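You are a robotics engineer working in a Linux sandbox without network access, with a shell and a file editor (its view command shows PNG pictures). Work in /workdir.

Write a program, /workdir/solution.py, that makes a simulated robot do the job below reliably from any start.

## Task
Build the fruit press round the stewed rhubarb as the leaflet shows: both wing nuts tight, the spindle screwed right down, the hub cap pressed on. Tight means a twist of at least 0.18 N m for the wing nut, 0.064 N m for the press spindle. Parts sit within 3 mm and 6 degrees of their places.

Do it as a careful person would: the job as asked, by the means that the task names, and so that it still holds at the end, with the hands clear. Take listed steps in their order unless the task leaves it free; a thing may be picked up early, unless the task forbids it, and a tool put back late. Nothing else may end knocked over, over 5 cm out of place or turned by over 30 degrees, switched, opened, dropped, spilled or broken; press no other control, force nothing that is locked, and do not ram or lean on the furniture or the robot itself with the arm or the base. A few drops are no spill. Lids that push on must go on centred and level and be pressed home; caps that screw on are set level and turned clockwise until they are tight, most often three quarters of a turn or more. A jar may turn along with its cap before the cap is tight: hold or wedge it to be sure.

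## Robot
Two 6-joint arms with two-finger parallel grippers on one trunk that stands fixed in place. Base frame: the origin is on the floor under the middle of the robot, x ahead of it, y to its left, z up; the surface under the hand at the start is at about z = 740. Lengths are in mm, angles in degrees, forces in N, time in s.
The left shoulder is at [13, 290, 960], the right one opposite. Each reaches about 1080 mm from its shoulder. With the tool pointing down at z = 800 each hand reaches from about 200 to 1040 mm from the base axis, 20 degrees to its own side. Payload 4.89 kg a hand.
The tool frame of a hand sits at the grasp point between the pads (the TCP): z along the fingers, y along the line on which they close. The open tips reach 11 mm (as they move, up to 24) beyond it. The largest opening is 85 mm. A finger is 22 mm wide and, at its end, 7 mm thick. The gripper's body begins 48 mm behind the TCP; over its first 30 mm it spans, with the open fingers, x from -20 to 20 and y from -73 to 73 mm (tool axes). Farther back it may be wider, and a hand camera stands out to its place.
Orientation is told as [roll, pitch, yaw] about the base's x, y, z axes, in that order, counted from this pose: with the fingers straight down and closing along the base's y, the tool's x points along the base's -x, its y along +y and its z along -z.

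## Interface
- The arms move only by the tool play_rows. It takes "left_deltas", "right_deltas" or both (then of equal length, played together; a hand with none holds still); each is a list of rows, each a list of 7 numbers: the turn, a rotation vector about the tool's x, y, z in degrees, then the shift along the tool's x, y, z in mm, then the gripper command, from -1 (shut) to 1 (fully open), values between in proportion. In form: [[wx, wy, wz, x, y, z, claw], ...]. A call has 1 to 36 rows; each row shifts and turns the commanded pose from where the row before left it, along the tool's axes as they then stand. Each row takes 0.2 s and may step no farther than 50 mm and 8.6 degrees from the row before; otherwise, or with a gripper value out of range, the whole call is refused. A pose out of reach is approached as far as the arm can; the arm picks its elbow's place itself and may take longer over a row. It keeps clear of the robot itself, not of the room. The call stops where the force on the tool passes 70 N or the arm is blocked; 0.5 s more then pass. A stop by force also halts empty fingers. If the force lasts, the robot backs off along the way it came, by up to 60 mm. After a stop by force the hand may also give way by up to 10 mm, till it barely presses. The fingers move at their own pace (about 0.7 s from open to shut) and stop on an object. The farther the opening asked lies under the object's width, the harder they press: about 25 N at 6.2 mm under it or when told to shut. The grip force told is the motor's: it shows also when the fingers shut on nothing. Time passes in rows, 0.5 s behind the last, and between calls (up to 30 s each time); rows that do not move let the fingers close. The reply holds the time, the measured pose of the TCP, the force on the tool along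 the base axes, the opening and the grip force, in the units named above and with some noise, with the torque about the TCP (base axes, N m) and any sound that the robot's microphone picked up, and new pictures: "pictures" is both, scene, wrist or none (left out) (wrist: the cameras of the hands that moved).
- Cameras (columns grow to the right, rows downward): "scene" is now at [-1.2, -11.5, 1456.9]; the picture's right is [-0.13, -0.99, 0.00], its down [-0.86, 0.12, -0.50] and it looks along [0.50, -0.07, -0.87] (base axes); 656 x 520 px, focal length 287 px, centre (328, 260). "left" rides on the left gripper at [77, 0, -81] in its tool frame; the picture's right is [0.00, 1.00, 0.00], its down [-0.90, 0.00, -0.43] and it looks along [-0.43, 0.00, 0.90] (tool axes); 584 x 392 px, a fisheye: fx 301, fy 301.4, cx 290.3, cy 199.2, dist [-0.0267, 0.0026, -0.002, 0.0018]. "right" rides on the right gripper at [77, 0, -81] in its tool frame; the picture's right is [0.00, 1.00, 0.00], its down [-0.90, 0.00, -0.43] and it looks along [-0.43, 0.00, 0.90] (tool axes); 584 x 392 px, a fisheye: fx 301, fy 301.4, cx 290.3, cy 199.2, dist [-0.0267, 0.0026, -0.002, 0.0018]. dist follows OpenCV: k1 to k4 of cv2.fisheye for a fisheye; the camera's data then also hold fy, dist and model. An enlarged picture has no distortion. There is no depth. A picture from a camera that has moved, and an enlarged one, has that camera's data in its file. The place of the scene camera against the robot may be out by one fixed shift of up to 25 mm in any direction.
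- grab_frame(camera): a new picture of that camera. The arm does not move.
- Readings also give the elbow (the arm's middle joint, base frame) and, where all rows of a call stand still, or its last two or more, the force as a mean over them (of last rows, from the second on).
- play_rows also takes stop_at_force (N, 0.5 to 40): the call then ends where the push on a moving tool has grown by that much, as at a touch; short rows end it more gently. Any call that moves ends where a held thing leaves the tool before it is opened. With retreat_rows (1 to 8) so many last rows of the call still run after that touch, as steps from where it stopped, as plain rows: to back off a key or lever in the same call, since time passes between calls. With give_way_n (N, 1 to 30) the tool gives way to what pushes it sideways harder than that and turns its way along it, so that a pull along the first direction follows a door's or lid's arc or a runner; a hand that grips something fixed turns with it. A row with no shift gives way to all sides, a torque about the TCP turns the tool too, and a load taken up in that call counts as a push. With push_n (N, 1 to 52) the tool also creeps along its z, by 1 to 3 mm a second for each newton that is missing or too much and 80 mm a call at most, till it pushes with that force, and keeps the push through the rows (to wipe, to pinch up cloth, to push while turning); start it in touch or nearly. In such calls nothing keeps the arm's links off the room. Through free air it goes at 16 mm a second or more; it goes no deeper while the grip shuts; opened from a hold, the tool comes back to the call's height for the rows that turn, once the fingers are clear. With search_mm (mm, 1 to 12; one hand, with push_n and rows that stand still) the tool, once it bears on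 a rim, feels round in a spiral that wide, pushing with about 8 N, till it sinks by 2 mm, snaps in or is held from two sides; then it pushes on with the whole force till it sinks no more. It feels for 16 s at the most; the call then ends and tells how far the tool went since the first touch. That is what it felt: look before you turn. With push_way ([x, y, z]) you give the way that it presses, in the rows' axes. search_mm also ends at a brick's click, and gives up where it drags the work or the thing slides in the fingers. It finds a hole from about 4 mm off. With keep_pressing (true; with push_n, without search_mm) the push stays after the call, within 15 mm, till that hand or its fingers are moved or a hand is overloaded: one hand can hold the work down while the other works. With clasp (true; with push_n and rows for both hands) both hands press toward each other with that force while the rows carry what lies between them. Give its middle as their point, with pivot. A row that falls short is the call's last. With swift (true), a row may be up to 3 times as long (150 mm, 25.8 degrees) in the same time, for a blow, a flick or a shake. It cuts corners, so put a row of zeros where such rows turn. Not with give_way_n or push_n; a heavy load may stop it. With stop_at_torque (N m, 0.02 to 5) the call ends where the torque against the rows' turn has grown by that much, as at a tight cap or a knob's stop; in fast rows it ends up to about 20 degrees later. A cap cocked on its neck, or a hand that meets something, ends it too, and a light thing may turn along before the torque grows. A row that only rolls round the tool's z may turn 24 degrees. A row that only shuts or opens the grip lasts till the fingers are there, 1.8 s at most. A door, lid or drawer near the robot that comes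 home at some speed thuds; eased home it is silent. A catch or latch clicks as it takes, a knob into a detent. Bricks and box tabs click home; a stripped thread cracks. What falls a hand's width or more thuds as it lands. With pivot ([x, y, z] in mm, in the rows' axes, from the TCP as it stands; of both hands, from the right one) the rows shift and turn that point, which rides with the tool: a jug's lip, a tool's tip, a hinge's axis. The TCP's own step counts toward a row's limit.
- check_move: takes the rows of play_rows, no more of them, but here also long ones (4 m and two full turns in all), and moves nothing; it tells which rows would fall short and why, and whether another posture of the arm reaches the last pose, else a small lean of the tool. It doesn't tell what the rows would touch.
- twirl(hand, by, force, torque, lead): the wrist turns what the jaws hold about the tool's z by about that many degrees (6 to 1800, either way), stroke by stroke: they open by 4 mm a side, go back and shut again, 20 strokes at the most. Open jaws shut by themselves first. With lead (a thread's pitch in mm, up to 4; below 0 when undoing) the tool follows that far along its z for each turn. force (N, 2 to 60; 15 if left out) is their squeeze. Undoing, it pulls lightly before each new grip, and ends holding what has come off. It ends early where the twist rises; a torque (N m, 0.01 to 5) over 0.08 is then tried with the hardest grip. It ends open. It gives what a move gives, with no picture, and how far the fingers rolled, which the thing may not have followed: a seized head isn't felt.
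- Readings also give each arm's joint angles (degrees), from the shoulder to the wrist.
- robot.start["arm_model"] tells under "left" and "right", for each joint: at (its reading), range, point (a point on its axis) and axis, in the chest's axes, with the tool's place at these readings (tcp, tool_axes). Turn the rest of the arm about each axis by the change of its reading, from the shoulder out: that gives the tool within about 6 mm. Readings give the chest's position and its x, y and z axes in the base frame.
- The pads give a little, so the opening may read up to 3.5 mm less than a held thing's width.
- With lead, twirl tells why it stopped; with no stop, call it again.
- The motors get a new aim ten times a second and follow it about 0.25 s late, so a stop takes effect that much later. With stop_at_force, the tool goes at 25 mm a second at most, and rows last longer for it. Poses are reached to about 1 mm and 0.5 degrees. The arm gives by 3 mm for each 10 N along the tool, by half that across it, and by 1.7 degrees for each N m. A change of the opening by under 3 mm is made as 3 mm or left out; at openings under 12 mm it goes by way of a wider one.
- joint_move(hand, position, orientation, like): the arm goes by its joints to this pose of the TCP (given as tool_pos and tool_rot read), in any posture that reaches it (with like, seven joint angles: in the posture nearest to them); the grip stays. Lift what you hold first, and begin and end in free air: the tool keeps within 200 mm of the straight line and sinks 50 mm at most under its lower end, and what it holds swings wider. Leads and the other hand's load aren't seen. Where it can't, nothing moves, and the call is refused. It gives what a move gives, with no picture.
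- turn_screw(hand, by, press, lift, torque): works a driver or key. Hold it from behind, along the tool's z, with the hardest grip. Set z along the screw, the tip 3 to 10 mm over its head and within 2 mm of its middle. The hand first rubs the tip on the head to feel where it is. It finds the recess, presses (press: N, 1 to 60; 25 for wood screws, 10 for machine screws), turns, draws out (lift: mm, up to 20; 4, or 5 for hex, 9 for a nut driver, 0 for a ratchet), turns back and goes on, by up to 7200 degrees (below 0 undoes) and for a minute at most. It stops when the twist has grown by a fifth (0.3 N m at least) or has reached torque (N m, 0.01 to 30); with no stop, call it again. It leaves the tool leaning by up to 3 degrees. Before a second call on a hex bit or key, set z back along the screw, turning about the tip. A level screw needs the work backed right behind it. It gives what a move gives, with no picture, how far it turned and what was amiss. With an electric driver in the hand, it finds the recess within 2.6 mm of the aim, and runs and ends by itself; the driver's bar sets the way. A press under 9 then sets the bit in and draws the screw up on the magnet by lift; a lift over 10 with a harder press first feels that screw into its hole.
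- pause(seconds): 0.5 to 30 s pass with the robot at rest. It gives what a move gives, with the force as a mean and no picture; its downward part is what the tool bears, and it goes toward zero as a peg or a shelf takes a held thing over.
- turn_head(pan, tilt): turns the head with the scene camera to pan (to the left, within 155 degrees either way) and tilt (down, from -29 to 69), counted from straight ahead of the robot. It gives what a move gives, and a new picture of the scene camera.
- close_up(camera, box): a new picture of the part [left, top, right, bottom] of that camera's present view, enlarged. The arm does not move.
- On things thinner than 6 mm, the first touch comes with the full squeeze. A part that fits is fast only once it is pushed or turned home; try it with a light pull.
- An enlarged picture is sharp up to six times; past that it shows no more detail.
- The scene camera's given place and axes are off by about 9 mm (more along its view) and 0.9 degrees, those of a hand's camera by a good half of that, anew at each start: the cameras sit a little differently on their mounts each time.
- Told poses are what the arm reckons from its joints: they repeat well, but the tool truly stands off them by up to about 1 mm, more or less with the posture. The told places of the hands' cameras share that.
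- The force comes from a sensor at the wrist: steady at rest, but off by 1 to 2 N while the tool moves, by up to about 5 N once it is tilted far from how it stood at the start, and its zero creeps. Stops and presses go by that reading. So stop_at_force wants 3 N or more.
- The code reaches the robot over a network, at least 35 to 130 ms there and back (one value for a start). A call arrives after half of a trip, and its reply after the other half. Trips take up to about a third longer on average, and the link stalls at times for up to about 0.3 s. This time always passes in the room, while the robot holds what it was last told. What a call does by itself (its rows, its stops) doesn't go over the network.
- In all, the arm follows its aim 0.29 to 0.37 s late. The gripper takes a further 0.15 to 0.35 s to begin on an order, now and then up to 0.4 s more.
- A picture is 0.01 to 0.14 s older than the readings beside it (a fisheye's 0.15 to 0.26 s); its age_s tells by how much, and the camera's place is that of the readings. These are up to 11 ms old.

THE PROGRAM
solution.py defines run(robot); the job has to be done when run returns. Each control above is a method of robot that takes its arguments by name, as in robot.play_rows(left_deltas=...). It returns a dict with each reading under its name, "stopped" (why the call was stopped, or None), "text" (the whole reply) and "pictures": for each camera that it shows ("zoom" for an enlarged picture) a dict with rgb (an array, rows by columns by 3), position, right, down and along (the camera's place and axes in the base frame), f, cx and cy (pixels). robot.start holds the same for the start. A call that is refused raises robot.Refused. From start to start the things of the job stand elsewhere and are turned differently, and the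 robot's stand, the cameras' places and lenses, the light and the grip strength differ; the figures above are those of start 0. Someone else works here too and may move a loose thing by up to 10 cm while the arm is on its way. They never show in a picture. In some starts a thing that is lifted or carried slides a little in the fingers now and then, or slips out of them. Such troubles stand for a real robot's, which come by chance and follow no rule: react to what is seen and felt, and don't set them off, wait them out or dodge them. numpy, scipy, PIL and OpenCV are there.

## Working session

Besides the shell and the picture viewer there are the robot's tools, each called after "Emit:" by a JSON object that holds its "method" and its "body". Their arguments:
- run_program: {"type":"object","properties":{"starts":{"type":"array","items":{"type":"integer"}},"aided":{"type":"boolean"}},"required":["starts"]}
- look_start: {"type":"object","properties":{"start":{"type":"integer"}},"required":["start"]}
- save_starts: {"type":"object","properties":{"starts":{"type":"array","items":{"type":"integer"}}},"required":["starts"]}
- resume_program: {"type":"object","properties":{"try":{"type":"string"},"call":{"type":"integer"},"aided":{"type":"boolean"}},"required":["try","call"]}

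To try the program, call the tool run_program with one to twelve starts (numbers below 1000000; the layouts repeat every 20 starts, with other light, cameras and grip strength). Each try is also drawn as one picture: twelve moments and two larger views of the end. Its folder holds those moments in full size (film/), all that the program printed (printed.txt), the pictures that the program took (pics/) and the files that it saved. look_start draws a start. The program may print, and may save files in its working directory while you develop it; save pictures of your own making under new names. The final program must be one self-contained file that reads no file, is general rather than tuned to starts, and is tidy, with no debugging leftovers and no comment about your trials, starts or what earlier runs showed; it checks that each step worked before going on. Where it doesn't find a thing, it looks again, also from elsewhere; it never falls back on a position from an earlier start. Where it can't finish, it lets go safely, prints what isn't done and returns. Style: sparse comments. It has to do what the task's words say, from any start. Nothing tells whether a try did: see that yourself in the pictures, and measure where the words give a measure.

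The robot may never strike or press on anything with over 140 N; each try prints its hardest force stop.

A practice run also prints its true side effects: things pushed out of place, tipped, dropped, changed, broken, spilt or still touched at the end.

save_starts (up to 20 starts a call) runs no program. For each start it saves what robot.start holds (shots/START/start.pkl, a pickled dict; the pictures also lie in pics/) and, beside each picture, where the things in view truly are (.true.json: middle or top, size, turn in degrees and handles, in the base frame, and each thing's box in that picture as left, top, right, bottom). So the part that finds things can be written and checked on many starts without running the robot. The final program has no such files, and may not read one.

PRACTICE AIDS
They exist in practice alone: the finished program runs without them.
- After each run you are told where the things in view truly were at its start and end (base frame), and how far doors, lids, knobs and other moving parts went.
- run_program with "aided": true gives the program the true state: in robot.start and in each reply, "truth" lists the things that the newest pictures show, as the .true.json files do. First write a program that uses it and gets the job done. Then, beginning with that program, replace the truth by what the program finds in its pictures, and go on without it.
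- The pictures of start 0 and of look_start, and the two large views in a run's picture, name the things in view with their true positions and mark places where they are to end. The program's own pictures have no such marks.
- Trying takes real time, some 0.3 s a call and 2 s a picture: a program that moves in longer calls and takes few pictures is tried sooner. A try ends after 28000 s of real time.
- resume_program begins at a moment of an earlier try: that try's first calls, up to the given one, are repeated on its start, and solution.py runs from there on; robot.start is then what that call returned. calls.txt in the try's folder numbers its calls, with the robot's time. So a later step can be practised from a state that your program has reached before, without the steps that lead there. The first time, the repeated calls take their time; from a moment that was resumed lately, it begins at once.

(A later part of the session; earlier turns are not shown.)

```bash
cd /workdir && cat src/60_job.py
```

```text
# ---------------------------------------------------------------- the job

ATTEMPTS = 9
LOOSE_SLACK = np.array([3, 3, 3, 4, 4, 4.0])


class Job:
    def __init__(self, robot):
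        self.robot, self.bench = robot, Bench()
        self.arms = {hand: Arm(robot, hand, self.bench) for hand in SIDE}
        self.arm = self.arms['left']
        self.mistakes = []
        self.surveys = 0
        self.done = 0

    def build(self):
        self.get_bearings()
        self.survey()
        self.assemble()

    def assemble(self):
        while self.done < len(STEPS):
            self.fit_part(STEPS[self.done])
            self.done += 1

    def use(self, hand):
        """That arm, with the other one out of the way."""
        if self.arm.hand != hand:
            self.arm.park()
            self.arm = self.arms[hand]
        return self.arm

    def arm_for(self, p):
        along = apply(inv(self.bench.base.T), p)[0]
        return self.use('left' if along < -130 else 'right' if along > 60 else self.arm.hand)

    # ------------------------------------------------------------ finding things

    def get_bearings(self):
        for arm in self.arms.values():
            arm.park()
        self.furnish(*self.overview())
        for hand in SIDE:
            self.calibrate_camera(self.use(hand))

    def furnish(self, base, mat, leaflet):
        bench = self.bench
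        bench.base, bench.mat = Thing(BASE, base), Thing(MAT, mat)
        bench.base.fitted = True
        bench.things.append(bench.base)
        bench.floor.append(bench.mat)
        behind = [slab((-520, -100), (200, 420), (-9, 60), mat), slab((-1500, 1500), (420, 600), (-9, 1000), mat)]
        bench.room += [Thing(LEAFLET, leaflet), *behind]
        bench.unseen = [slab((-600, 600), (-220, 260), (-9, 100), mat)]

    def overview(self):
        """The poses of base, mat and leaflet, as the scene camera tells them."""
        for pan, tilt in (None, None), (0, 58), (-20, 52), (20, 52), (0, 42):
            reply = self.robot.turn_head(pan=pan, tilt=tilt) if tilt else self.robot.grab_frame(camera='scene')
            view = View(reply['pictures']['scene'], np.eye(4), np.eye(4))
            share, base = find_base(view)
            if share > 0.45:
                share, mat = find_mat(view, base)
                if share > 0.45:
                    level = (TABLE_HEIGHT + MAT_THICKNESS - base[2, 3]) * UP
                    return [shifted(T, level) for T in (base, mat, find_leaflet(view, mat)[1])]
        raise Trouble('the base of the press is not in sight')

    def calibrate_camera(self, arm):
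        """Learns from looks at the base how the hand's camera sits, and where the base is for this arm."""
        bench, s, views = self.bench, -SIDE[arm.hand], []
        T = bench.base.T
        sights = [((0, 0, 40), 270, 0, 0, 360), ((0, 0, 60), 270, -60, 10, 330), ((0, 0, 60), 270, 70, 20, 330),
                  ((-POST, 0, 150), 190, 30, 35, 150), ((POST, 0, 150), 190, -30, 35, 150)]
        for point, distance, yaw, tilt, size in sights:
            p = apply(T, point)
            arm.visit(p, distance, (tilt, tilt - 15), (s * yaw, s * yaw / 2, 0))
            views.append(arm.look(p, size))
            if len(views) == 1:
                T = search(views[0], BASE.shape, [T @ spun(a) for a in range(-4, 5, 2)], grid(42, 3), 3)[0][1]
                T = fit(views, BASE.shape, T, np.array([20, 20, 2, 0.1, 0.1, 5]), (6, 4, 3, 2))[1]
        sight = [BASE.shape, T, views]
        calibrate(arm.mount, [sight], (8, 8, 6, 6, 4, 4, 3, 2.5, 1.6, 1, 0.7, 0.6))
        if support(views, BASE.shape, sight[1]) < 0.4:
            raise Trouble('the base of the press is not made out')
        arm.base = sight[1]
        change = arm.base @ inv(bench.base.T)
        for thing in [bench.base, bench.mat] + bench.room[1:] + bench.unseen:
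            thing.T = change @ thing.T

    def survey(self):
        """Looks over the whole table and finds all loose things anew, each time from other places."""
        bench, views = self.bench, []
        aside, tilt = [((0, 0), 0), ((90, -50), -15), ((-70, 50), 15), ((160, 0), 0)][self.surveys % 4]
        self.surveys += 1
        stations = [('right', 60), ('right', 350), ('left', -270)]
        for hand, x in sorted(stations, key=lambda station: station[0] != self.arm.hand):
            for y in (-24, 146) if x != 350 else (146, -24):
                arm, p = self.use(hand), apply(bench.mat.T, (x + np.sign(x) * aside[0], y + aside[1], 0))
                arm.visit(p, 320, (tilt, tilt - 15, tilt + 15), (0, -20, 20))
                views.append(arm.look(p, 420))
        bench.things = [thing for thing in bench.things if thing.fitted]
        bench.unseen = []
        bench.mat.T = fit(among(views, bench.things), MAT.shape, bench.mat.T,
                          np.array([10, 10, 0.05, 0.01, 0.01, 2]), (10, 6, 4, 2))[1]
        corners = apply(bench.mat.T, MAT.shape.corners)[:, :2]
        low, high = corners.min(0) - (70, 150), corners.max(0) + (70, 80)
        for kind, count in KIT.items():
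            missing = count - len(bench.all_of(kind))
            if missing:
                self.adopt(kind, detect(among(views, bench.things), kind, low, high, bench.level, bench.ground, missing))

    def adopt(self, kind, found):
        """Takes the likeliest of the poses found that do not clash with what is known."""
        bench = self.bench
        things = [(score, Thing(kind, T)) for score, T in found]
        things = [(score * 0.4 ** sum(k is kind and np.linalg.norm(p - thing.middle) < 20 for k, p in self.mistakes), thing)
                  for score, thing in things]
        for score, thing in sorted(things, key=lambda pair: -pair[0]):
            inside = apply(thing.T, kind.shape.filling(max(2.0, kind.shape.reach / 15)))
            clash = max(np.mean(other.distance(inside) < 0) for other in bench.things
                        if {kind, other.kind} not in ({SPINDLE, STAND}, {WASHER, REST}))
            astray = kind in (STAND, REST) and bench.mat.distance(thing.T[None, :3, 3])[0] > 8
            if score > 0.12 and clash < 0.15 and not astray and len(bench.all_of(kind)) < KIT[kind]:
                bench.things.append(thing)

    def close_looks(self, thing):
        arm, p, reach = self.arm_for(thing.middle), thing.middle, thing.shape.reach
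        views = []
        for tilts in (0, -12), (35, -38):
            arm.visit(p, 165 + reach, tilts, seen=thing)
            views.append(arm.look(p, 2 * reach + 45))
        return among(views, self.bench.others(thing))

    def inspect(self, thing):
        """Fits the thing's pose to two close looks, and tells how well they bear it out."""
        views, kind, p = self.close_looks(thing), thing.kind, thing.middle
        found = [fit(views, kind.shape, thing.T, LOOSE_SLACK)]
        if found[0][0] < 0.6 or len(kind.rests) > 1:
            starts = [settle(views, kind, thing.T, 12, 9)]
            starts += detect(views, kind, p[:2] - 25 - kind.shape.reach, p[:2] + 25 + kind.shape.reach,
                             thing.bottom, self.bench.ground)[:4]
            found += [(share - 0.05, T) for share, T in (fit(views, kind.shape, T, LOOSE_SLACK) for _, T in starts)]
        share, T = best_of(found)
        thing.T = kind.flipped(T) if kind.reversible and T[2, 2] < -0.5 else T
        return share

    def locate(self, kind, thing):
        """That thing, or else another loose one of its kind, seen from near."""
        bench = self.bench
        for _ in range(5):
            if thing not in bench.things:
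                loose = [other for other in bench.all_of(kind) if not other.fitted]
                thing = min(loose, key=lambda other: np.linalg.norm(other.middle - bench.base.middle), default=None)
            if thing:
                if self.inspect(thing) > 0.35:
                    return thing
                self.mistakes.append((kind, thing.middle))
            self.survey()
        raise Trouble(f'the {kind.name} is not in sight')

    # ------------------------------------------------------------ one step of the leaflet

    def fit_part(self, step):
        thing, problem = None, None
        for _ in range(ATTEMPTS):
            try:
                thing = self.locate(step.kind, thing)
                if not self.in_place(thing, step):
                    self.pick(thing, step)
                    self.put(step)
                elif self.finish(thing, step):
                    thing.fitted = True
                    return
            except Trouble as trouble:
                problem = trouble
                self.recover(step)
        raise Trouble(problem or f'the {step.kind.name} does not sit right')

    def in_place(self, thing, step):
        aside, above, turn = step.miss(thing.T, self.arm.base)
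        lowest = step.thread.seat - step.place[2, 3] if step.thread else 0
        highest = step.entry if step.kind is CAP else 0
        return aside < 2.2 and lowest - 3 < above < highest + 3 and turn < 4.5

    def finish(self, thing, step):
        if step.thread:
            return self.screw_down(thing, step)
        return self.press_home(thing, step) if step.kind is CAP else True

    def recover(self, step):
        arm = self.arm
        if arm.held and self.still_holds():
            try:
                self.lift()
                self.put(step, RANKS[1:])
            except Trouble:
                if arm.held:
                    raise
        elif arm.opening == SHUT:
            arm.grip(min(OPEN_WIDE, max(arm.gap, arm.width) + SPARE))

    def pick(self, thing, step):
        arms = sorted(self.arms.values(), key=lambda arm: arm is not self.arm)
        for arm, grasp in itertools.islice(plans(arms, thing, step), 12):
            T, width = grasp.at(thing.T), grasp.pinch.width
            standoff = max(20, apply(inv(T) @ thing.T, thing.shape.corners)[:, 2].min() * -1 + reach_of_tips(width) + 8)
            if self.use(arm.hand).move(backed(T, min(standoff, 45)), width + SPARE, [T, shifted(T, 30 * UP)]):
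                break
        else:
            raise Trouble(f'there is no way to grip the {thing.kind.name}')
        self.last_look(thing)
        T = grasp.at(thing.T)
        arm.trim(backed(T, 12))
        arm.aim = arm.tool
        grounded = arm.gaps(T[None], width, self.bench.floor)[0] < 1.2
        short = arm.touch(backed(T, -4 * grounded), 3.5) - 4 * grounded
        if short > 2.5:
            arm.glide(backed(arm.aim, 25))
            raise Trouble(f'the fingers did not get round the {thing.kind.name}')
        arm.width = width
        for opening in (width + 3, width - 2.5) if thing.kind is NUT else ():
            arm.grip(opening)
        arm.grip(SHUT)
        if not max(width - 4.5, 2) < arm.gap < width + 2.5:
            arm.grip(width + SPARE)
            arm.glide(backed(arm.aim, 25))
            raise Trouble(f'the fingers missed the {thing.kind.name}')
        hold = inv(arm.tool) @ thing.T
        arm.held, arm.hold = thing, shifted(hold, (0, -apply(hold, grasp.pinch.middle)[1], 0))
        self.lift()

    def last_look(self, thing):
        """Checks, with the fingers just over it, that the thing still lies as it did."""
        views = among([self.arm.look(thing.middle, 2 * thing.shape.reach + 45)], self.bench.others(thing))
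        share, T = fit(views, thing.shape, thing.T, np.array([1.5, 1.5, 0.3, 0.5, 0.5, 2]), (2, 1.3, 1, 0.7))
        if share < 0.35 or apart(T, thing.T)[0] > 3:
            raise Trouble(f'the {thing.kind.name} has moved')
        thing.T = T

    def lift(self):
        """Raises the held part straight up till it is clear of its neighbours."""
        arm = self.arm
        heights = np.arange(25, 200, 10)
        T = shifted(np.tile(arm.aim, (len(heights), 1, 1)), heights[:, None] * UP)
        gaps = clearance(spread(T @ arm.hold, arm.held.shape.cloud), 0, self.bench.others(arm.held))
        arm.glide(T[np.argmax(gaps > 12)], 10)

    def still_holds(self):
        arm = self.arm
        if arm.gap < 2:
            arm.held.T, arm.held = arm.tool @ arm.hold, None
        return arm.held is not None

    def check_hold(self):
        """Sees how the part lies in the fingers now."""
        arm = self.arm
        thing, T = arm.held, arm.tool @ arm.hold
        if not self.still_holds():
            raise Trouble(f'the {thing.kind.name} slipped out')
        views = among([arm.look(apply(T, thing.shape.middle), 2 * thing.shape.reach + 45)], self.bench.others(thing))
        axes, pads = arm.tool[:3, :3], apply(arm.tool, (0, 0, reach_of_tips(arm.gap) - 5))
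        found = [fit(views, thing.shape, T, np.array([0.8, 0.5, 0.8, 1.5, 3, 1.5]), (1.6, 1.0, 0.7), axes)]
        swung = [turned(T, a, pads, axes[:, 1]) for a in range(-40, 41, 4)]
        for _, T in search(views[0], thing.shape, swung, np.arange(-6, 20.0)[:, None] * -UP, 0.7)[:2]:
            share, T = fit(views, thing.shape, T, np.array([1.5, 0.5, 1.5, 1.5, 4, 1.5]), (1.6, 1.0, 0.7), axes)
            found.append((share - 0.1, T))
        arm.hold = inv(arm.tool) @ best_of(found)[1]

    def put(self, step, ranks=RANKS):
        """Takes the held part to the best place that this grip allows, and lets it go there."""
        arm = self.arm
        thing = arm.held
        for _ in range(5):
            self.check_hold()
            place, T = best_place(arm, thing, step, arm.hold, arm.width, ranks)
            if place is None:
                raise Trouble(f'there is no room to set the {thing.kind.name} down')
            over = shifted(T, (place.entry + 16) * UP)
            if np.all(np.array(apart(arm.aim, over)) < (5, 4)):
                break
            if not arm.move(over, onward=[T], pace=0.5 if thing.kind is BASKET else 1.0):
                raise Trouble(f'there is no way to the place of the {thing.kind.name}')
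        else:
            raise Trouble(f'the {thing.kind.name} keeps shifting in the fingers')
        self.lower(place, T)
        if place.step and step.thread:
            self.start_thread(step)
        thing.T, arm.held = arm.tool @ arm.hold, None
        arm.grip(arm.width + SPARE)
        arm.glide(backed(arm.aim, 35))

    def lower(self, place, T):
        arm = self.arm
        for height in (9, 3):
            arm.trim(shifted(T, (place.entry + height) * UP))
        for search_width in (4, 0):
            end = shifted(arm.aim, (T[2, 3] - 6 - arm.aim[2, 3]) * UP)
            short = arm.touch(end, place.push) - 6
            if not self.still_holds():
                raise Trouble('the part slipped out')
            if short < 3.5 or (place.step and place.step.kind is CAP and short < place.entry):
                return
            if search_width and place.entry > 5:
                way = (-UP @ arm.tool[:3, :3]).tolist()
                arm.play(arm.still(2), push_n=10, search_mm=search_width, push_way=way)
                arm.aim = pose(arm.tool[:3, 3], T[:3, :3])
        raise Trouble(f'the {arm.held.kind.name} does not go down')

    # ------------------------------------------------------------ threads and the cap

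    def start_thread(self, step):
        """Turns the held part onto its thread, and tries with a light pull that it has caught."""
        arm = self.arm
        axis = apply(arm.aim @ arm.hold, (0, 0, 0))
        path = [turned(arm.aim, -a, axis) for a in np.linspace(0, FIRST_TURN, 37)]
        cocked = arm.play(rows_along(path, SHUT), push_n=5, stop_at_torque=0.15)
        arm.aim = arm.tool
        top = arm.aim
        arm.glide(shifted(top, 4.5 * UP), 2.5)
        if cocked or arm.force[2] > -5:
            raise Trouble(f'the {step.kind.name} did not catch its thread')
        arm.glide(shifted(top, 1.2 * UP))

    def take_for_turning(self, thing, step):
        """Grips a part on its thread, with the wrist wound back."""
        arm, thread = self.arm, step.thread
        centre = arm.base @ step.place
        upright = flat(*centre[:2, 3], thing.T[2, 3], yaw_of(thing.T))
        T = np.array([Grasp(thread.pinch, 90).at(way) for way in thing.kind.likenesses(upright, 10)])
        fine = np.all([within_reach(arm.hand, T @ spun(a)) for a in np.linspace(0, thread.stroke, 21)], 0)
        if not fine.any():
            fine = np.all([within_reach(arm.hand, T @ spun(a)) for a in (0, 45, 90)], 0)
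        T = T[fine][0]
        if apart(arm.aim, T)[0] > 8 or tilt_of(arm.aim) < 178:
            if not arm.move(backed(T, 40), thread.sweep, [T]):
                raise Trouble(f'there is no way to the {thing.kind.name}')
            arm.trim(backed(T, 25))
            if arm.touch(T, 4) > 2:
                raise Trouble(f'the fingers did not get round the {thing.kind.name}')
        else:
            q = solve_arm(arm.hand, np.array([arm.aim, T]))[0][:, 5]
            self.roll(SIDE[arm.hand] * (q[0] - q[1]), 24)
            arm.trim(T)
        arm.rest()
        zero = arm.twist
        arm.width = thread.pinch.width
        arm.grip(SHUT)
        if abs(arm.gap - arm.width) > 4:
            raise Trouble(f'the fingers missed the {thing.kind.name}')
        return zero

    def roll(self, degrees, step, **options):
        """Rolls the tool clockwise; tells how far it went, and whether a stop ended it."""
        arm = self.arm
        start, before = arm.aim, solve_arm(arm.hand, arm.tool[None])[0][0, 5]
        n = int(np.ceil(abs(degrees) / step))
        stopped = arm.play([[0, 0, degrees / n, 0, 0, 0, claw(arm.opening)]] * n, **options)
        went = SIDE[arm.hand] * (before - solve_arm(arm.hand, arm.tool[None])[0][0, 5])
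        arm.aim = start @ spun(went if stopped else degrees)
        if 'push_n' in options:
            arm.aim[2, 3] = arm.tool[2, 3]
        return went, stopped

    def turn(self, thing, thread, degrees, step, **options):
        went, stopped = self.roll(degrees, step, **options)
        thing.T = shifted(thing.T @ spun(-went), -thread.pitch * went / 360 * UP)
        return stopped

    def turn_left(self):
        """How far the wrist can still roll clockwise."""
        arm = self.arm
        return JOINT_RANGE[5, 1] + SIDE[arm.hand] * solve_arm(arm.hand, arm.aim[None])[0][0, 5]

    def screw_down(self, thing, step):
        arm, thread = self.arm, step.thread
        seat = arm.base[2, 3] + thread.seat
        for _ in range(24):
            zero = self.take_for_turning(thing, step)
            degrees = min(thread.stroke, self.turn_left())
            free = np.clip((thing.T[2, 3] - seat - 1.5) / thread.pitch * 360, 0, degrees)
            felt = False
            for span, pace in (free, 24), (degrees - free, 6):
                if span > 3 and not felt:
                    felt = self.turn(thing, thread, span, pace, push_n=2, stop_at_torque=0.4 * thread.torque + 0.02)
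            tight = felt and self.tighten(thing, thread, zero)
            arm.grip(thread.sweep)
            if tight:
                arm.glide(backed(arm.aim, 40))
                return self.inspect(thing) > 0.35 and abs(thing.T[2, 3] - seat) < 3
        return False

    def tighten(self, thing, thread, zero):
        arm = self.arm
        for _ in range(40):
            arm.rest()
            if arm.twist - zero > thread.torque:
                return True
            if self.turn_left() < 5:
                break
            self.turn(thing, thread, 3, 3)
        return False

    def press_home(self, cap, step):
        arm = self.arm
        top = apply(cap.T, (0, 0, CAP.shape.corners[:, 2].max()))
        T = np.array([backed(pose(top, rot('z', a) @ DOWN), reach_of_tips(0)) for a in range(0, 360, 20)])
        T = T[np.argmin(np.where(within_reach(arm.hand, T), arm.travel(T), np.inf))]
        if not arm.move(backed(T, 25), 1, [T]):
            raise Trouble('there is no way to the hub cap')
        arm.grip(SHUT)
        arm.trim(backed(T, 6))
        arm.touch(backed(T, -4), 5)
        arm.play(arm.still(10), push_n=50)
        arm.aim = arm.tool
        arm.glide(backed(arm.aim, 50))
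        return self.inspect(cap) > 0.35 and step.miss(cap.T, arm.base)[1] < 2

    def leave(self):
        """Lets go of what is held, as gently as may be, and clears the hands."""
        arm = self.arm
        if arm.held:
            arm.aim = arm.tool
            arm.touch(shifted(arm.aim, -300 * UP), 4)
            arm.held = None
            arm.grip(min(OPEN_WIDE, arm.gap + SPARE))
            arm.glide(backed(arm.aim, 35))
        arm.park()


def run(robot):
    job = Job(robot)
    for stage in job.build, job.leave:
        try:
            stage()
        except (Trouble, robot.Refused) as trouble:
            print('Stopped:', trouble)
    if job.done < len(STEPS):
        print('Not fitted:', ', '.join(step.kind.name for step in STEPS[job.done:]))
```

```bash
cd /workdir && cat src/90_debug.py mock.py t_state.py t_plan.py dev.py
```

```text
# ---------------------------------------------------------------- DEBUG (development builds only)
import time, pickle, traceback, base64, os
np.set_printoptions(precision=1, suppress=True, linewidth=200)
LOG = open('log.txt', 'w')
DBG = dict(t=0, calls=0, job=None, shots=[], t0=time.time())
def log(*a): print('%7.1f %4d' % (DBG['t'], DBG['calls']), *a, file=LOG, flush=True)
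def ps(T):
    return '%s tilt %.1f yaw %.1f' % (T[:3, 3], tilt_of(T), yaw_of(T))
class Spy:
    def __init__(s, robot): s.r = robot; s.start = robot.start; s.Refused = robot.Refused
    def __getattr__(s, name):
        f = getattr(s.r, name)
        def call(**kw):
            r = f(**kw); DBG['calls'] += 1; DBG['t'] = r.get('time', DBG['t']) or DBG['t']; DBG['reply'] = r
            if name == 'check_move' and 'short' in r['text']: log('   check:', r['text'][:200])
            if name in ('play_rows', 'pause'):
                h = DBG['job'].arm.hand if name == 'pause' else [k for k in kw if k.endswith('_deltas')][0][:-7]
                opts = {k: v for k, v in kw.items() if not k.endswith('_deltas')}
                extra = [l[:220] for l in r['text'].split('\n') if l.strip() and not l.startswith(('time', 'left_', 'right_', 'chest', 'head pan', 'left joints', 'right joints', 'stops so far'))]
                if opts or r['stopped'] or extra or VERBOSE:
                    log('     .', h[0], len(kw.get(h + '_deltas', [])), opts, r[h + '_tool_pos'], r[h + '_tool_rot'], 'F', r[h + '_ft_force'], 'T', r[h + '_torque'], 'gap', r[h + '_finger_gap'], r[h + '_gripper_force'], ('STOP ' + r['stopped'][:150]) if r['stopped'] else '', [e for e in extra if not (r['stopped'] and r['stopped'][:30] in e)] or '')
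            return r
        return call
VERBOSE = True
def wrap_method(cls, name, before=None, after=None):
    f = getattr(cls, name)
    def g(self, *a, **k):
        c = before(self, *a, **k) if before else None
        try: r = f(self, *a, **k)
        except Trouble as e:
            if not getattr(e, 'logged', 0): log('TROUBLE in', name, ':', e); e.logged = 1
            raise
        if after: after(self, r, c, *a, **k)
        return r
    setattr(cls, name, g)
def draw(view, items, tag):
    im = view.rgb[..., ::-1].copy()
    for shape, T in items:
        for u in view.outline(shape, T)[1]: cv2.circle(im, (int(round(u[0] * 8)), int(round(u[1] * 8))), 6, (0, 255, 0), -1, cv2.LINE_AA, 3)
    cv2.putText(im, '%d %s' % (view.call, tag), (4, 18), 0, .6, (0, 255, 255), 2)
    cv2.imwrite('o%04d_%s.jpg' % (view.call, tag.split()[0]), im, [cv2.IMWRITE_JPEG_QUALITY, 85])
def keep(self, view, c, *a, **k):
    view.call = DBG['calls']; DBG['shots'].append(view); DBG['shots'] = DBG['shots'][-8:]
    job = DBG['job']
    pickle.dump(dict(rgb=view.rgb, tool=view.tool, mount=view.mount.copy(), in_tool=view.in_tool, f=view.f, centre=view.centre, gap=self.gap, hand=self.hand, hold=self.hold if self.held else None,
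                     held=self.held and self.held.kind.name, things=[(t.kind.name, t.T, t.fitted) for t in self.bench.things], mat=self.bench.mat.T, base=self.base, done=job.done), open('v%04d.pkl' % view.call, 'wb')) if SAVE_VIEWS else None
SAVE_VIEWS = True
wrap_method(Arm, 'look', after=keep)
def after_inspect(self, share, T0, thing):
    log('inspect', thing.kind.name, '%.2f' % share, ps(thing.T), 'moved %.1f %.1f' % apart(T0, thing.T), 'miss %.1f %.1f %.1f' % STEPS[self.done].miss(thing.T, self.arm.base))
    for v in DBG['shots'][-2:]: draw(v, [(thing.shape, thing.T)], 'inspect %.2f' % share)
wrap_method(Job, 'inspect', lambda s, t: t.T, after_inspect)
_ll = Job.last_look
def last_look(self, thing):
    T0 = thing.T
    try: _ll(self, thing)
    finally:
        v = DBG['shots'][-1]; sh = support([v], thing.shape, thing.T); log('last look %.2f' % sh, ps(thing.T), 'moved %.1f %.1f' % apart(T0, thing.T)); draw(v, [(thing.shape, thing.T)], 'last %.2f' % sh)
Job.last_look = last_look
def after_hold(self, r, H0):
    a = self.arm; v = DBG['shots'][-1]; sh = support([v], a.held.shape, a.tool @ a.hold); m = a.held.shape.middle
    log('hold %.2f' % sh, 'shift', apply(a.hold, m) - apply(H0, m), 'turn', rotvec(a.hold[:3, :3] @ H0[:3, :3].T), 'gap', a.gap); draw(v, [(a.held.shape, a.tool @ a.hold)], 'hold %.2f' % sh)
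wrap_method(Job, 'check_hold', lambda s: s.arm.hold, after_hold)
def after_survey(self, r, c):
    for t in self.bench.things:
        if not t.fitted: log('  found', t.kind.name, t.middle, 'tilt %.0f yaw %.0f' % (tilt_of(t.T), yaw_of(t.T)))
    for v in among(DBG['shots'][-6:], []): draw(v, [(t.shape, t.T) for t in self.bench.things + [self.bench.mat]], 'survey')
wrap_method(Job, 'survey', lambda s: log('SURVEY'), after_survey)
def after_cal(self, r, c, arm):
    log('calibrated', arm.hand, ps(arm.base), 'mount', apply(arm.mount, LENS) - LENS, rotvec(arm.mount[:3, :3]), ['%.2f' % support([v], BASE.shape, arm.base) for v in DBG['shots'][-5:]])
    for v in DBG['shots'][-5:]: draw(v, [(BASE.shape, arm.base)], 'cal')
wrap_method(Job, 'calibrate_camera', after=after_cal)
def state(job):
    ts = lambda L: [(t.kind.name, t.T, t.fitted) for t in L]
    return dict(things=ts(job.bench.things), room=[t.T for t in job.bench.room], mat=job.bench.mat.T, done=job.done, hand=job.arm.hand, surveys=job.surveys,
                arms={h: (a.mount, a.base, a.aim, a.opening, a.camera.in_tool, a.camera.f, a.camera.centre, a.camera.dist) for h, a in job.arms.items()})
def before_step(self, step):
    log('=== STEP', self.done, step.kind.name, 'wall %.0f cpu %.0f' % (time.time() - DBG['t0'], time.process_time()))
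    pickle.dump(dict(state(self), calls=DBG['calls']), open('state%02d.pkl' % self.done, 'wb'))
    if self.done >= STOP_AT: raise SystemExit
wrap_method(Job, 'fit_part', before_step)
for n in ('pick', 'put', 'lower', 'start_thread', 'take_for_turning', 'screw_down', 'tighten', 'press_home', 'recover', 'lift', 'locate'):
    wrap_method(Job, n, lambda s, *a, n=n, **k: log('-', n, s.arm.hand))
_plans = plans
def plans(arms, thing, step):
    for arm, g in _plans(arms, thing, step):
        log('plan', arm.hand, 'pinch', g.pinch.middle, 'facing', g.facing, 'lean', g.lean, 'depth', g.depth, ps(g.at(thing.T))); yield arm, g
STOP_AT = 99
RESUME = None
_Job_init = Job.__init__
def job_init(self, robot):
    DBG['job'] = self
    if RESUME: robot.start = dict(robot.start, pictures={h: robot.r.grab_frame(camera=h)['pictures'][h] for h in SIDE})
    _Job_init(self, robot)
    if not RESUME: return
    S = pickle.loads(base64.b64decode(RESUME)); b = self.bench; kinds = {k.name: k for k in [*KIT, BASE]}; DBG['calls'] = S['calls'] + 2
    for name, T, fitted in S['things']: b.things.append(Thing(kinds[name], T)); b.things[-1].fitted = fitted
    self.furnish(b.things.pop(0).T, S['mat'], S['room'][1]); b.things.insert(0, b.things.pop()); b.unseen = []
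    self.done, self.arm, self.surveys = S['done'], self.arms[S['hand']], S['surveys']
    for h, (m, base, aim, op, it, f, c, d) in S['arms'].items():
        a = self.arms[h]; a.mount[:] = m; a.base, a.aim, a.opening = base, aim, op
    self.build = self.assemble
Job.__init__ = job_init
_run = run
def run(robot):
    try: _run(Spy(robot))
    except SystemExit: pass
    except Exception: log(traceback.format_exc()); print(traceback.format_exc()[-600:])
    log('END done', DBG['job'].done, 'wall %.0f cpu %.0f' % (time.time() - DBG['t0'], time.process_time()))
from dev import *
import json,time
G=load('10','15','20','30','35','36','40','50','55','60'); globals().update(G)
NAME={'cross beam':BEAM,'half-round board':BOARD,'pressing block':BLOCK,'pressure pad':PAD,'spacer collar':COLLAR,'thick washer':WASHER,'juice pan':PAN,'press basket':BASKET,'hand wheel':WHEEL,'press spindle':SPINDLE,'wing nut':NUT}
def truth(s):
    th={}
    for c in ('scene','left','right'):
        for t in json.load(open(f'/workdir/shots/{s%20}/pics/000_{c}.true.json'))['things']: th[(t['name'],tuple(t['centre']))]=t
    return list(th.values())
class Refused(Exception): pass
class Mock:
    Refused=Refused
    def __init__(m,s):
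        m.start=pickle.load(open(f'shots/{s}/start.pkl','rb')); m.t=0; m.calls=0; m.gap={h:85 for h in SIDE}
        m.T={h:pose(m.start[h+'_tool_pos'],Rotation.from_euler('xyz',m.start[h+'_tool_rot'],degrees=True).as_matrix()@DOWN) for h in SIDE}
    def reply(m,stopped=None):
        r=dict(stopped=stopped,text='')
        for h in SIDE:
            r[h+'_tool_pos']=m.T[h][:3,3].copy(); r[h+'_tool_rot']=Rotation.from_matrix(m.T[h][:3,:3]@DOWN).as_euler('xyz',degrees=True)
            r[h+'_finger_gap']=m.gap[h]; r[h+'_ft_force']=[0,0,-10]; r[h+'_torque']=[0,0,0]
        return r
    def play_rows(m,**k):
        h=[x for x in k if x.endswith('deltas')][0][:-7]; rows=np.array(k[h+'_deltas']); assert len(rows)<=36
        for r in rows:
            assert np.linalg.norm(r[3:6])<=50 and (np.linalg.norm(r[:3])<=8.6 or (abs(r[2])<=24 and not r[[0,1,3,4,5]].any())),r
            m.T[h]=m.T[h]@pose(r[3:6],from_rotvec(r[:3])); m.gap[h]=(r[6]+1)*42.5 if r[6]>-1 else m.job.arms[h].width
            if not within_reach(h,m.T[h][None],5)[0]: print('   out of reach',m.T[h][:3,3],solve_arm(h,m.T[h][None])[0])
        m.t+=0.2*len(rows)+0.6; m.calls+=1; return m.reply()
    def check_move(m,**k): assert len(list(k.values())[0])<=36; m.calls+=1; return dict(text='ok')
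    def pause(m,seconds): m.t+=seconds; return m.reply()
def touch(self,T,force,step=4):
    short=6 if self.held else 0
    if not self.held and self.gaps(T[None],self.gap,self.bench.floor)[0]<-1: short=4
    self.glide(shifted(T,-short*unit(T[:3,3]-self.aim[:3,3])),step); return short
Arm.touch=touch; Arm.look=lambda s,p,size:type('V',(),{})()
def inspect(self,thing):
    self.close_looks(thing)
    if not thing.fitted and thing.bottom<760 and 0<tilt_of(thing.T)<30 and getattr(thing,'put',0): thing.T=thing.kind.resting(rot('z',yaw_of(thing.T)),thing.middle[:2],749)
    if thing.kind is NUT and thing.bottom<760 and tilt_of(thing.T)>95 and getattr(thing,'put',0): thing.T=thing.kind.resting(rot('z',yaw_of(thing.T))@LYING,thing.middle[:2],749)
    return 1
Job.inspect=inspect; Job.last_look=lambda s,t:None; Job.check_hold=lambda s:None
_turn=Job.turn
Job.turn=lambda s,thing,thread,*a,**k:_turn(s,thing,thread,*a,**k) or thing.T[2,3]<749+thread.seat
Job.tighten=lambda *a:True
_lower=Job.lower
def lower(s,place,T):
    s.arm.held.put=1
    if not place.step or tilt_of(T)<175: print('  [%s->%s tilt %.0f]'%(s.arm.held.kind.name.split()[-1],'own' if place.step else T[:2,3].round(),180-tilt_of(T)),end='')
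    _lower(s,place,T)
Job.lower=lower
_plans=G['plans']
def plans(arms,thing,step):
    for arm,g in _plans(arms,thing,step):
        if g.lean or g.pinch.rough or arm is not arms[0]: print('  (%s %s lean %d depth %.1f%s)'%(thing.kind.name.split()[-1],arm.hand,g.lean,g.depth,' rough' if g.pinch.rough else ''),end='')
        yield arm,g
G['plans']=plans
_rec=Job.recover
def rec(s,step): print('  TROUBLE',sys.exc_info()[1]); _rec(s,step)
Job.recover=rec
def setup(s):
    m=Mock(s); job=m.job=Job(m); tr=truth(s); w=[t for t in tr if 'washer' in t['name']]
    B=np.array([w[0]['centre'][0]-55,max(t['centre'][1] for t in w)+170,749.]); b=job.bench
    for a in job.arms.values(): a.park(); a.base=flat(*B,-90)
    job.furnish(flat(*B,-90),flat(*(B+(44,2,0)),-90),flat(B[0]+260,B[1]-50,740,-90))
    for hand in SIDE:
        arm=job.use(hand); sg=-SIDE[hand]
        for point,distance,yaw,tilt in [((0,0,40),270,0,0),((0,0,60),270,-60,10),((0,0,60),270,70,20),((-POST,0,150),190,30,35),((POST,0,150),190,-30,35)]:
            arm.visit(apply(b.base.T,point),distance,(tilt,tilt-15),(sg*yaw,sg*yaw/2,0))
    for hand,x in [('right',60),('right',350),('left',-270)]:
        for y in (-24,146): job.use(hand).visit(apply(b.mat.T,(x,y,0)),320,(0,-15,15),(0,-20,20))
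    b.unseen=[]
    for t in tr:
        k=NAME[t['name']]; tilt=t['tilt'] if not(k is BLOCK and t['tilt']>80) else 0
        R=rot('z',t['yaw']+(90 if k is BLOCK or (k in(SPINDLE,COLLAR) and tilt) else 0))@rot('x',tilt if tilt>60 else 0)
        if k is SPINDLE and tilt: R=rot('z',t['yaw']+90)@LYING
        c=np.array(t['centre'],float); T=pose(c-R@k.shape.middle,R); th=Thing(k,T); g=b.ground(c[:2])
        if k is not WASHER: th.T=shifted(T,(max(g,b.ground(c[:2]+8),b.ground(c[:2]-8))-th.bottom)*UP)
        b.things.append(th)
        if k is WASHER: b.things.append(Thing(REST,flat(*c[:2],749,0))); th.T[2,3]=757
    b.things.append(Thing(STAND,flat(*(B+(150,-180,0)))))
    cap=Thing(CAP,flat(*(B+(50,-330,0)))); cap.T=flat(*b.free_spots(cap)[0]); b.things.append(cap)
    return m,job
if __name__=='__main__':
  for s in map(int,sys.argv[1:]):
    t0=time.time(); m,job=setup(s); print(s,'setup %.0fs cpu %.0f'%(m.t,time.time()-t0),end='')
    try: job.assemble(); job.leave()
    except Trouble as e: print('FAILED',e)
    print('\n   done',job.done,'sim %.0f calls %d cpu %.0f'%(m.t,m.calls,time.time()-t0),flush=True)
from mock import *
for d in sorted(glob.glob('runs/%s_start*'%sys.argv[1])):
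    s=int(d.split('start')[1]); L=open(d+'/log.txt').read()
    if not os.path.exists(d+'/state00.pkl'): print(s,'NO STATE',L[-300:]); continue
    S=pickle.load(open(d+'/state00.pkl','rb')); tr=truth(s); w=[t for t in tr if 'washer' in t['name']]
    B=np.array([w[0]['centre'][0]-55,max(t['centre'][1] for t in w)+170,749.]); kinds={k.name:k for k in [*KIT,BASE]}
    th=[Thing(kinds[n],T) for n,T,f in S['things']]; bad=[]
    for k,n in KIT.items():
        got=[t for t in th if t.kind is k]
        if len(got)<n: bad.append('%s missing'%k.name)
        for t in got:
            c=[np.linalg.norm(t.middle-x['centre']) for x in tr if NAME[x['name']] is k]
            if c and min(c)>6: bad.append('%s off %.0f at %s'%(k.name,min(c),t.middle.round()))
    st=[t for t in th if t.kind is STAND]; cap=[t for t in th if t.kind is CAP]
    print(s,[(S['arms'][h][1][:3,3]-B).round(1).tolist() for h in SIDE],'stand',(st[0].T[:3,3]-B).round() if st else None,'cap',(cap[0].T[:3,3]-B).round() if cap else None,'%.0f'%tilt_of(cap[0].T) if cap else '',bad,L.count('TROUBLE'),L.count('check:'),L.split('\n')[-2][-20:])
from mock import *
def why(job,kind,step):
    b=job.bench
    for th in b.all_of(kind):
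        print(' ',kind.name,th.middle,'tilt %.0f yaw %.0f bottom %.1f'%(tilt_of(th.T),yaw_of(th.T),th.bottom),'near:',[(o.kind.name.split()[-1],round(o.distance(apply(th.T,th.shape.cloud)).min())) for o in b.others(th)+b.room if o.distance(apply(th.T,th.shape.cloud)).min()<30])
        for h,arm in job.arms.items():
            g=grasps(arm,th); print('    ',h,len(g),sorted({(x.lean,x.pinch.rough) for _,x in g}))
for a in sys.argv[1:]:
    s,k=a.split(':'); m,job=setup(int(s)); print(s); why(job,G[k],None)
import glob,pickle,sys,os
import numpy as np, cv2
np.set_printoptions(precision=2,suppress=True,linewidth=170)
def load(*names):
    g={}
    for f in sorted(glob.glob('/workdir/src/[0-9]*.py')):
        if not names or any(os.path.basename(f).startswith(n) for n in names): exec(compile(open(f).read(),f,'exec'),g)
    return g
def overlay(view,items,color=(0,255,0)):
    im=view.rgb[...,::-1].copy()
    for shape,T in items:
        _,uv,_,_=view.outline(shape,T)
        for u in uv: cv2.circle(im,(int(round(u[0]*8)),int(round(u[1]*8))),6,color,-1,cv2.LINE_AA,3)
    return im
def sheet(ims,path,cols=3,w=500):
    ims=[cv2.resize(i,(w,int(i.shape[0]*w/i.shape[1])),interpolation=cv2.INTER_AREA) for i in ims]
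    h=max(i.shape[0] for i in ims); ims=[np.pad(i,((0,h-i.shape[0]),(0,0),(0,0))) for i in ims]
    while len(ims)%cols: ims.append(np.zeros_like(ims[0]))
    cv2.imwrite(path,np.vstack([np.hstack(ims[i:i+cols]) for i in range(0,len(ims),cols)]))
```

View /workdir/pics/a.png

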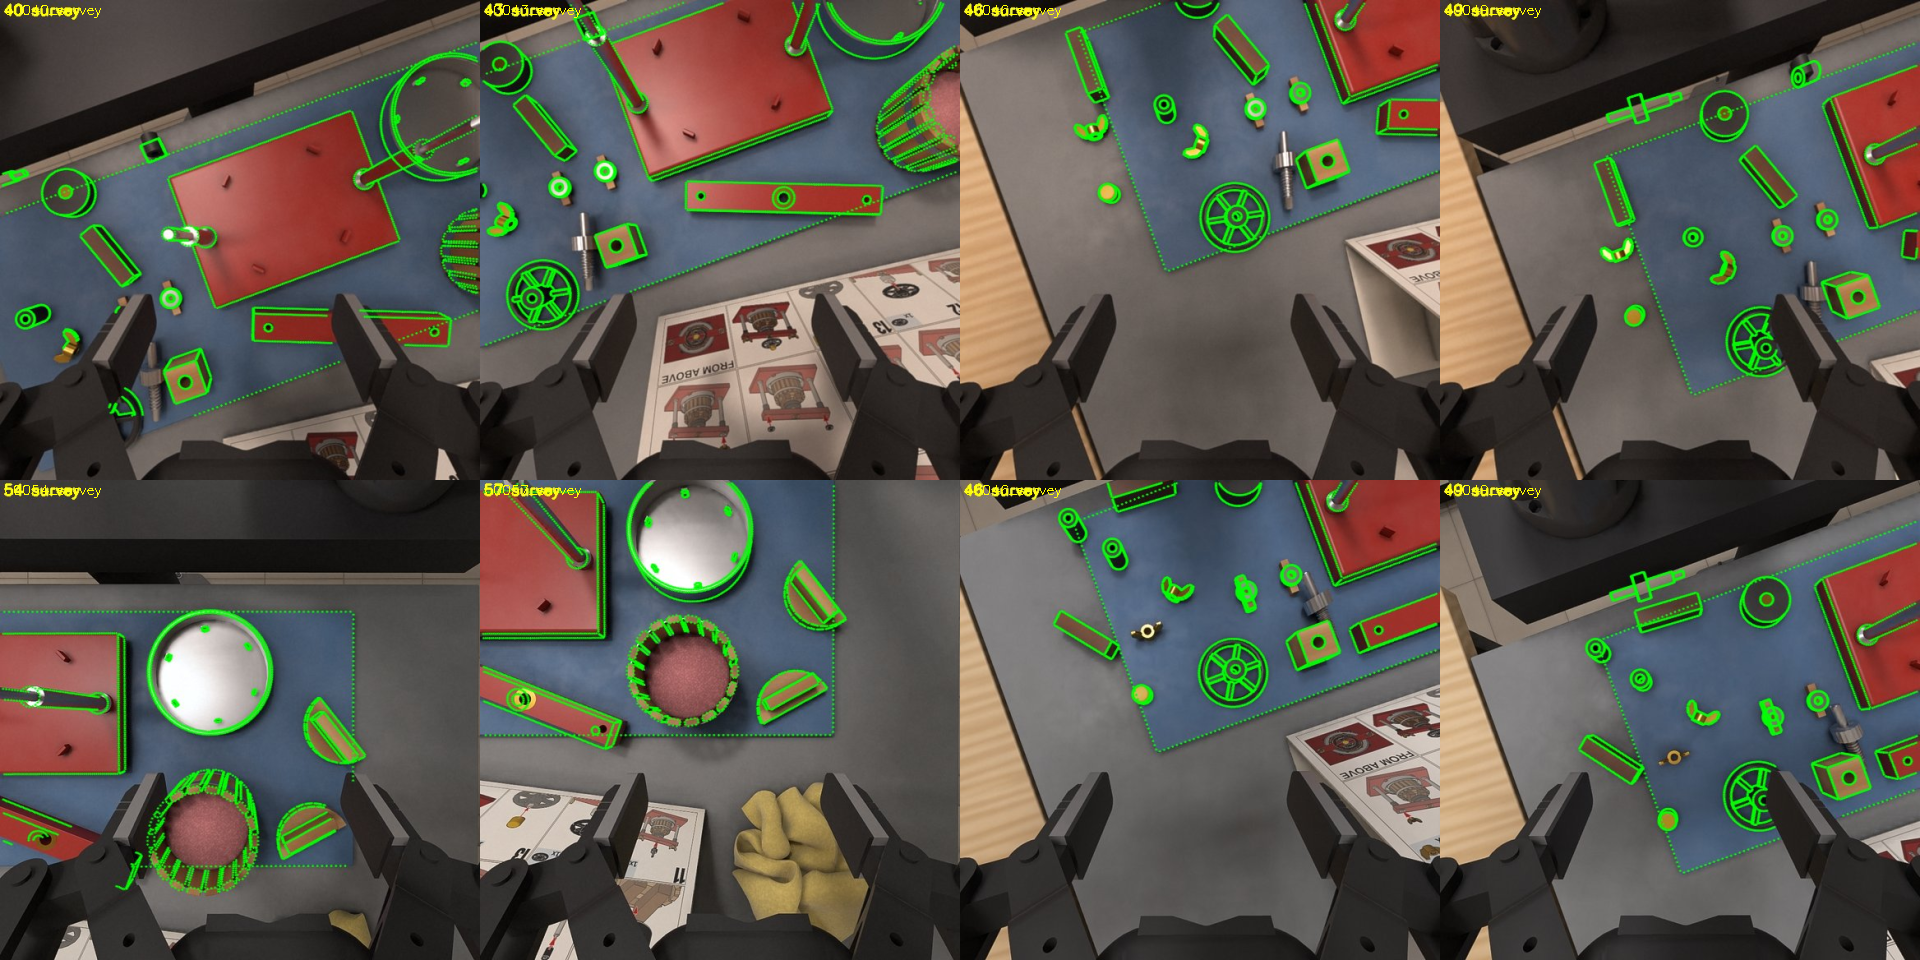

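```bash
cd /workdir && export OMP_NUM_THREADS=1 && python3 t_state.py 015; ls runs runs/015_start47; cat runs/015_start47/log.txt | head -90; cat t_truth2.py
```

```text
40 [[-0.6, 0.5, -0.0], [0.8, 0.9, 0.4]] stand [ 151. -180.   -1.] cap [ 134. -399.   -1.] 2 ['spindle off 318 at [ 183. -382.  756.]', 'wing nut off 754 at [621. 335. 748.]', 'washer rest missing'] 0 0 ne 0 wall 273 cpu 45
41 [[-0.9, -0.5, 0.9], [0.9, 2.2, 1.7]] stand [ 152. -178.    0.] cap [ 119. -431.   -8.] 2 ['wing nut off 657 at [729. 252. 750.]', 'washer rest missing'] 0 0 ne 0 wall 245 cpu 45
42 [[0.4, -4.0, 0.7], [0.3, 0.6, -0.1]] stand [ 151. -179.   -1.] cap [  48. -344.   -0.] 4 ['washer rest missing'] 0 0 ne 0 wall 263 cpu 46
43 [[-1.4, 2.0, 0.2], [0.7, -0.0, 0.8]] stand [ 152. -180.    1.] cap [ 146. -370.    1.] 3 ['spindle off 18 at [ 740. -251.  764.]', 'wing nut off 632 at [909. 281. 747.]', 'washer rest missing', 'washer off 236 at [ 930. -300.  742.]'] 0 0 ne 0 wall 228 cpu 43
44 [[-1.3, -1.4, 0.0], [0.5, 1.4, 0.5]] stand [ 151. -179.   -0.] cap [ 146. -369.    1.] 2 ['spacer collar off 17 at [ 303. -491.  763.]', 'washer off 224 at [ 669. -226.  742.]', 'washer off 333 at [666.  19. 750.]'] 0 0 ne 0 wall 257 cpu 46
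45 [[0.4, -4.1, 1.2], [0.4, 1.4, 0.2]] stand [ 151. -179.   -0.] cap [  69. -442.  -10.] 3 [] 0 0 ne 0 wall 251 cpu 46
46 [[0.4, 0.4, 0.7], [1.3, 1.8, 0.4]] stand [ 153. -178.    0.] cap [ 131. -352.    1.] 3 ['wing nut off 752 at [773. 439. 749.]', 'washer rest missing'] 0 0 ne 0 wall 254 cpu 45
47 [[-0.3, 7.0, 0.3], [0.1, 2.1, -0.1]] stand [ 151. -177.   -0.] cap [  88. -441.  -11.] 1 ['juice pan off 7 at [303. 223. 761.]', 'basket off 7 at [479. 222. 786.]', 'half-round board off 7 at [382. 369. 765.]', 'half-round board off 7 at [493. 342. 763.]', 'spindle off 321 at [ 182. -345.  756.]', 'spacer collar off 11 at [ 212. -136.  753.]', 'washer rest missing'] 0 0 ne 0 wall 272 cpu 46
48 [[0.6, 0.3, 1.1], [0.7, 1.3, -0.2]] stand [ 148. -181.   -0.] cap [ 174. -366.   -2.] 2 ['wing nut off 716 at [723. 386. 747.]', 'spacer collar off 8 at [ 327. -447.  754.]', 'washer rest missing'] 0 0 ne 0 wall 247 cpu 45
49 [[0.4, 3.6, 0.4], [0.8, 1.8, 0.7]] stand [ 152. -178.   -0.] cap [ 146. -369.   -1.] 2 ['pressure pad off 200 at [ 138. -532.  747.]', 'wing nut off 736 at [623. 286. 748.]'] 0 0 ne 0 wall 263 cpu 44
runs:
002_start0
003_start0
004_start0
005_start0
006_start0
007_start0
008_start0
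009_start1
010_start1
011_start1
012_start1
013_start1
014_start22
014_start23
014_start24
014_start25
014_start26
014_start27
014_start28
014_start30
014_start31
014_start32
014_start33
014_start35
015_start40
015_start41
015_start42
015_start43
015_start44
015_start45
015_start46
015_start47
015_start48
015_start49

runs/015_start47:
calls.txt
film
film.png
log.txt
o0008_cal.jpg
o0011_cal.jpg
o0014_cal.jpg
o0017_cal.jpg
o0020_cal.jpg
o0025_cal.jpg
o0028_cal.jpg
o0031_cal.jpg
o0034_cal.jpg
o0037_cal.jpg
o0040_survey.jpg
o0043_survey.jpg
o0046_survey.jpg
o0049_survey.jpg
o0054_survey.jpg
o0057_survey.jpg
pics
printed.txt
solution.py
state00.pkl
v0008.pkl
v0011.pkl
v0014.pkl
v0017.pkl
v0020.pkl
v0025.pkl
v0028.pkl
v0031.pkl
v0034.pkl
v0037.pkl
v0040.pkl
v0043.pkl
v0046.pkl
v0049.pkl
v0054.pkl
v0057.pkl
    5.7    2      . l 24 {} [379.6, 699.0, 1099.0] [0.0, 0.1, 44.9] F [0.4, -0.3, 0.5] T [0.03, 0.07, 0.0] gap 85.0 0.0  
    9.7    4      . r 16 {} [379.4, -700.2, 1100.2] [0.1, -0.2, -44.9] F [0.3, -0.4, 0.5] T [0.06, 0.03, -0.01] gap 85.0 0.0  
   21.1    7      . l 28 {} [354.1, -10.8, 952.2] [-0.1, 25.6, 0.0] F [-0.5, 0.8, 0.6] T [-0.12, -0.06, 0.03] gap 85.0 0.0  
   24.1   10      . l 9 {} [348.9, -4.1, 971.9] [0.2, 15.5, 0.1] F [-0.3, 0.2, -0.5] T [-0.04, 0.0, 0.0] gap 85.0 0.1  
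   26.9   13      . l 9 {} [320.2, -4.4, 969.8] [0.1, 5.8, 0.0] F [0.7, 0.0, 0.2] T [-0.02, 0.12, 0.01] gap 85.0 0.1  
   29.9   16      . l 10 {} [324.4, 95.8, 982.3] [-0.2, -9.6, -0.1] F [-0.2, -0.2, 0.1] T [0.01, -0.05, 0.0] gap 85.0 0.0  
   33.3   19      . l 12 {} [324.7, -104.3, 982.5] [-0.1, -9.5, 0.0] F [0.2, 0.4, -0.6] T [-0.06, 0.02, -0.01] gap 85.0 0.0  
   33.3   20 calibrated left [339.7  -3.  749.3] tilt 0.0 yaw -89.9 mount [ 6.7 -0.2 -2.1] [-0.1 -0.4 -0.2] ['0.93', '0.95', '0.94', '0.85', '0.78']
   41.3   22      . l 33 {} [379.2, 699.0, 1099.7] [0.0, 0.1, 45.1] F [-0.2, -0.6, -0.1] T [0.08, -0.01, -0.01] gap 85.0 0.1  
   47.6   24      . r 27 {} [374.1, -3.1, 953.1] [-0.1, 25.6, -0.2] F [-0.3, 0.6, 0.6] T [-0.04, -0.09, 0.04] gap 85.0 0.1  
   50.6   27      . r 9 {} [351.3, -10.1, 972.4] [0.2, 15.8, -0.1] F [-0.3, 1.5, 0.3] T [-0.2, -0.06, 0.06] gap 85.0 0.1  
   53.4   30      . r 9 {} [321.9, -10.0, 971.6] [-0.1, 5.6, -0.2] F [0.0, -0.1, -0.1] T [0.03, -0.02, -0.01] gap 85.0 0.1  
   56.4   33      . r 10 {} [325.3, 85.1, 984.3] [0.1, -9.6, 14.9] F [-0.1, -1.5, 0.9] T [0.19, 0.01, 0.04] gap 85.0 0.0  
   59.7   36      . r 12 {} [325.1, -109.8, 984.2] [0.0, -9.5, 0.1] F [0.4, -0.4, 0.1] T [0.06, 0.07, 0.02] gap 85.0 0.1  
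   59.7   37 calibrated right [340.1  -7.9 748.9] tilt 0.0 yaw -89.8 mount [ 5.   0.8 -1.3] [-0.1  0.3 -0.2] ['0.94', '0.97', '0.92', '0.93', '0.86']
   59.7   37 SURVEY
   63.7   39      . r 13 {} [392.8, -83.0, 964.4] [0.1, 25.6, -20.1] F [-0.7, 0.1, 0.6] T [-0.02, -0.13, -0.02] gap 85.0 0.0  
   67.1   42      . r 12 {} [562.5, -82.9, 963.5] [0.1, 25.6, -20.1] F [-1.7, 1.2, 0.1] T [-0.17, -0.24, 0.05] gap 85.0 0.1  
   71.0   45      . r 15 {} [561.9, -373.2, 963.8] [0.1, 25.5, -20.2] F [-0.7, 1.4, 0.4] T [-0.18, -0.1, 0.1] gap 85.0 0.1  
   74.2   48      . r 11 {} [392.3, -372.7, 964.1] [0.1, 25.5, -20.2] F [-0.1, 1.2, 0.1] T [-0.14, -0.03, 0.07] gap 85.0 0.1  
   78.4   51      . r 16 {} [379.0, -700.4, 1099.1] [0.2, 0.3, -45.1] F [0.9, -0.3, -0.1] T [0.04, 0.11, 0.02] gap 85.0 0.2  
   83.1   53      . l 19 {} [394.7, 259.2, 963.8] [0.0, 25.6, 0.0] F [-0.5, 0.9, 0.4] T [-0.14, -0.04, 0.04] gap 85.0 0.0  
   86.3   56      . l 11 {} [564.9, 259.1, 962.7] [0.0, 25.6, 0.0] F [-1.3, 0.6, 0.4] T [-0.11, -0.15, 0.03] gap 85.0 0.1  
   86.3   57   found juice pan [302.5 223.4 760.5] tilt 0 yaw 8
   86.3   57   found basket [479.3 222.2 785.7] tilt 0 yaw 10
   86.3   57   found cross beam [504.2  18.3 761.8] tilt 6 yaw 69
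   86.3   57   found hand wheel [ 514.9 -308.5  759.5] tilt 1 yaw 19
   86.3   57   found pressure pad [ 227.4 -254.4  755.4] tilt 3 yaw 0
   86.3   57   found half-round board [381.9 369.3 765.3] tilt 1 yaw -141
   86.3   57   found half-round board [492.5 342.1 763. ] tilt 1 yaw 119
   86.3   57   found pressing block [ 271.6 -417.6  757.6] tilt 0 yaw -0
   86.3   57   found pressing block [ 319.9 -229.8  758.2] tilt 1 yaw 19
   86.3   57   found spindle stand [ 491.4 -187.4  764.5] tilt 1 yaw 90
   86.3   57   found spindle [ 181.6 -345.3  755.7] tilt 91 yaw -3
   86.3   57   found wing nut [ 342.4 -442.   747.6] tilt 90 yaw -90
   86.3   57   found wing nut [ 410.  -321.   756.9] tilt 88 yaw -42
   86.3   57   found hub cap [ 428.3 -451.   745.1] tilt 1 yaw -0
   86.3   57   found spacer collar [ 358.4 -345.1  760.5] tilt 0 yaw 0
   86.3   57   found spacer collar [ 211.7 -135.6  753.3] tilt 84 yaw 6
   86.3   57   found washer [ 396.2 -177.8  758.6] tilt 3 yaw -0
   86.3   57   found washer [ 395.7 -238.   758.8] tilt 1 yaw 0
   86.3   57 === STEP 0 juice pan wall 272 cpu 46
   86.3   57 END done 0 wall 272 cpu 46
import json,glob,collections
by=collections.defaultdict(list)
for s in range(20):
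    th={}
    for c in ('scene','left','right'):
        for t in json.load(open(f'shots/{s}/pics/000_{c}.true.json'))['things']:
            th[(t['name'],tuple(t['centre']))]=t
    for k,t in sorted(th.items()):
        by[t['name']].append((s,t))
for n,l in by.items():
    print(n,len(l), set(tuple(t['size']) for s,t in l))
    print('; '.join(f"{s}:{int(t['centre'][0])},{int(t['centre'][1])},{int(t['centre'][2])} y{int(t['yaw'])}"+(f" t{t['tilt']}" if t['tilt'] else '') for s,t in l))
```

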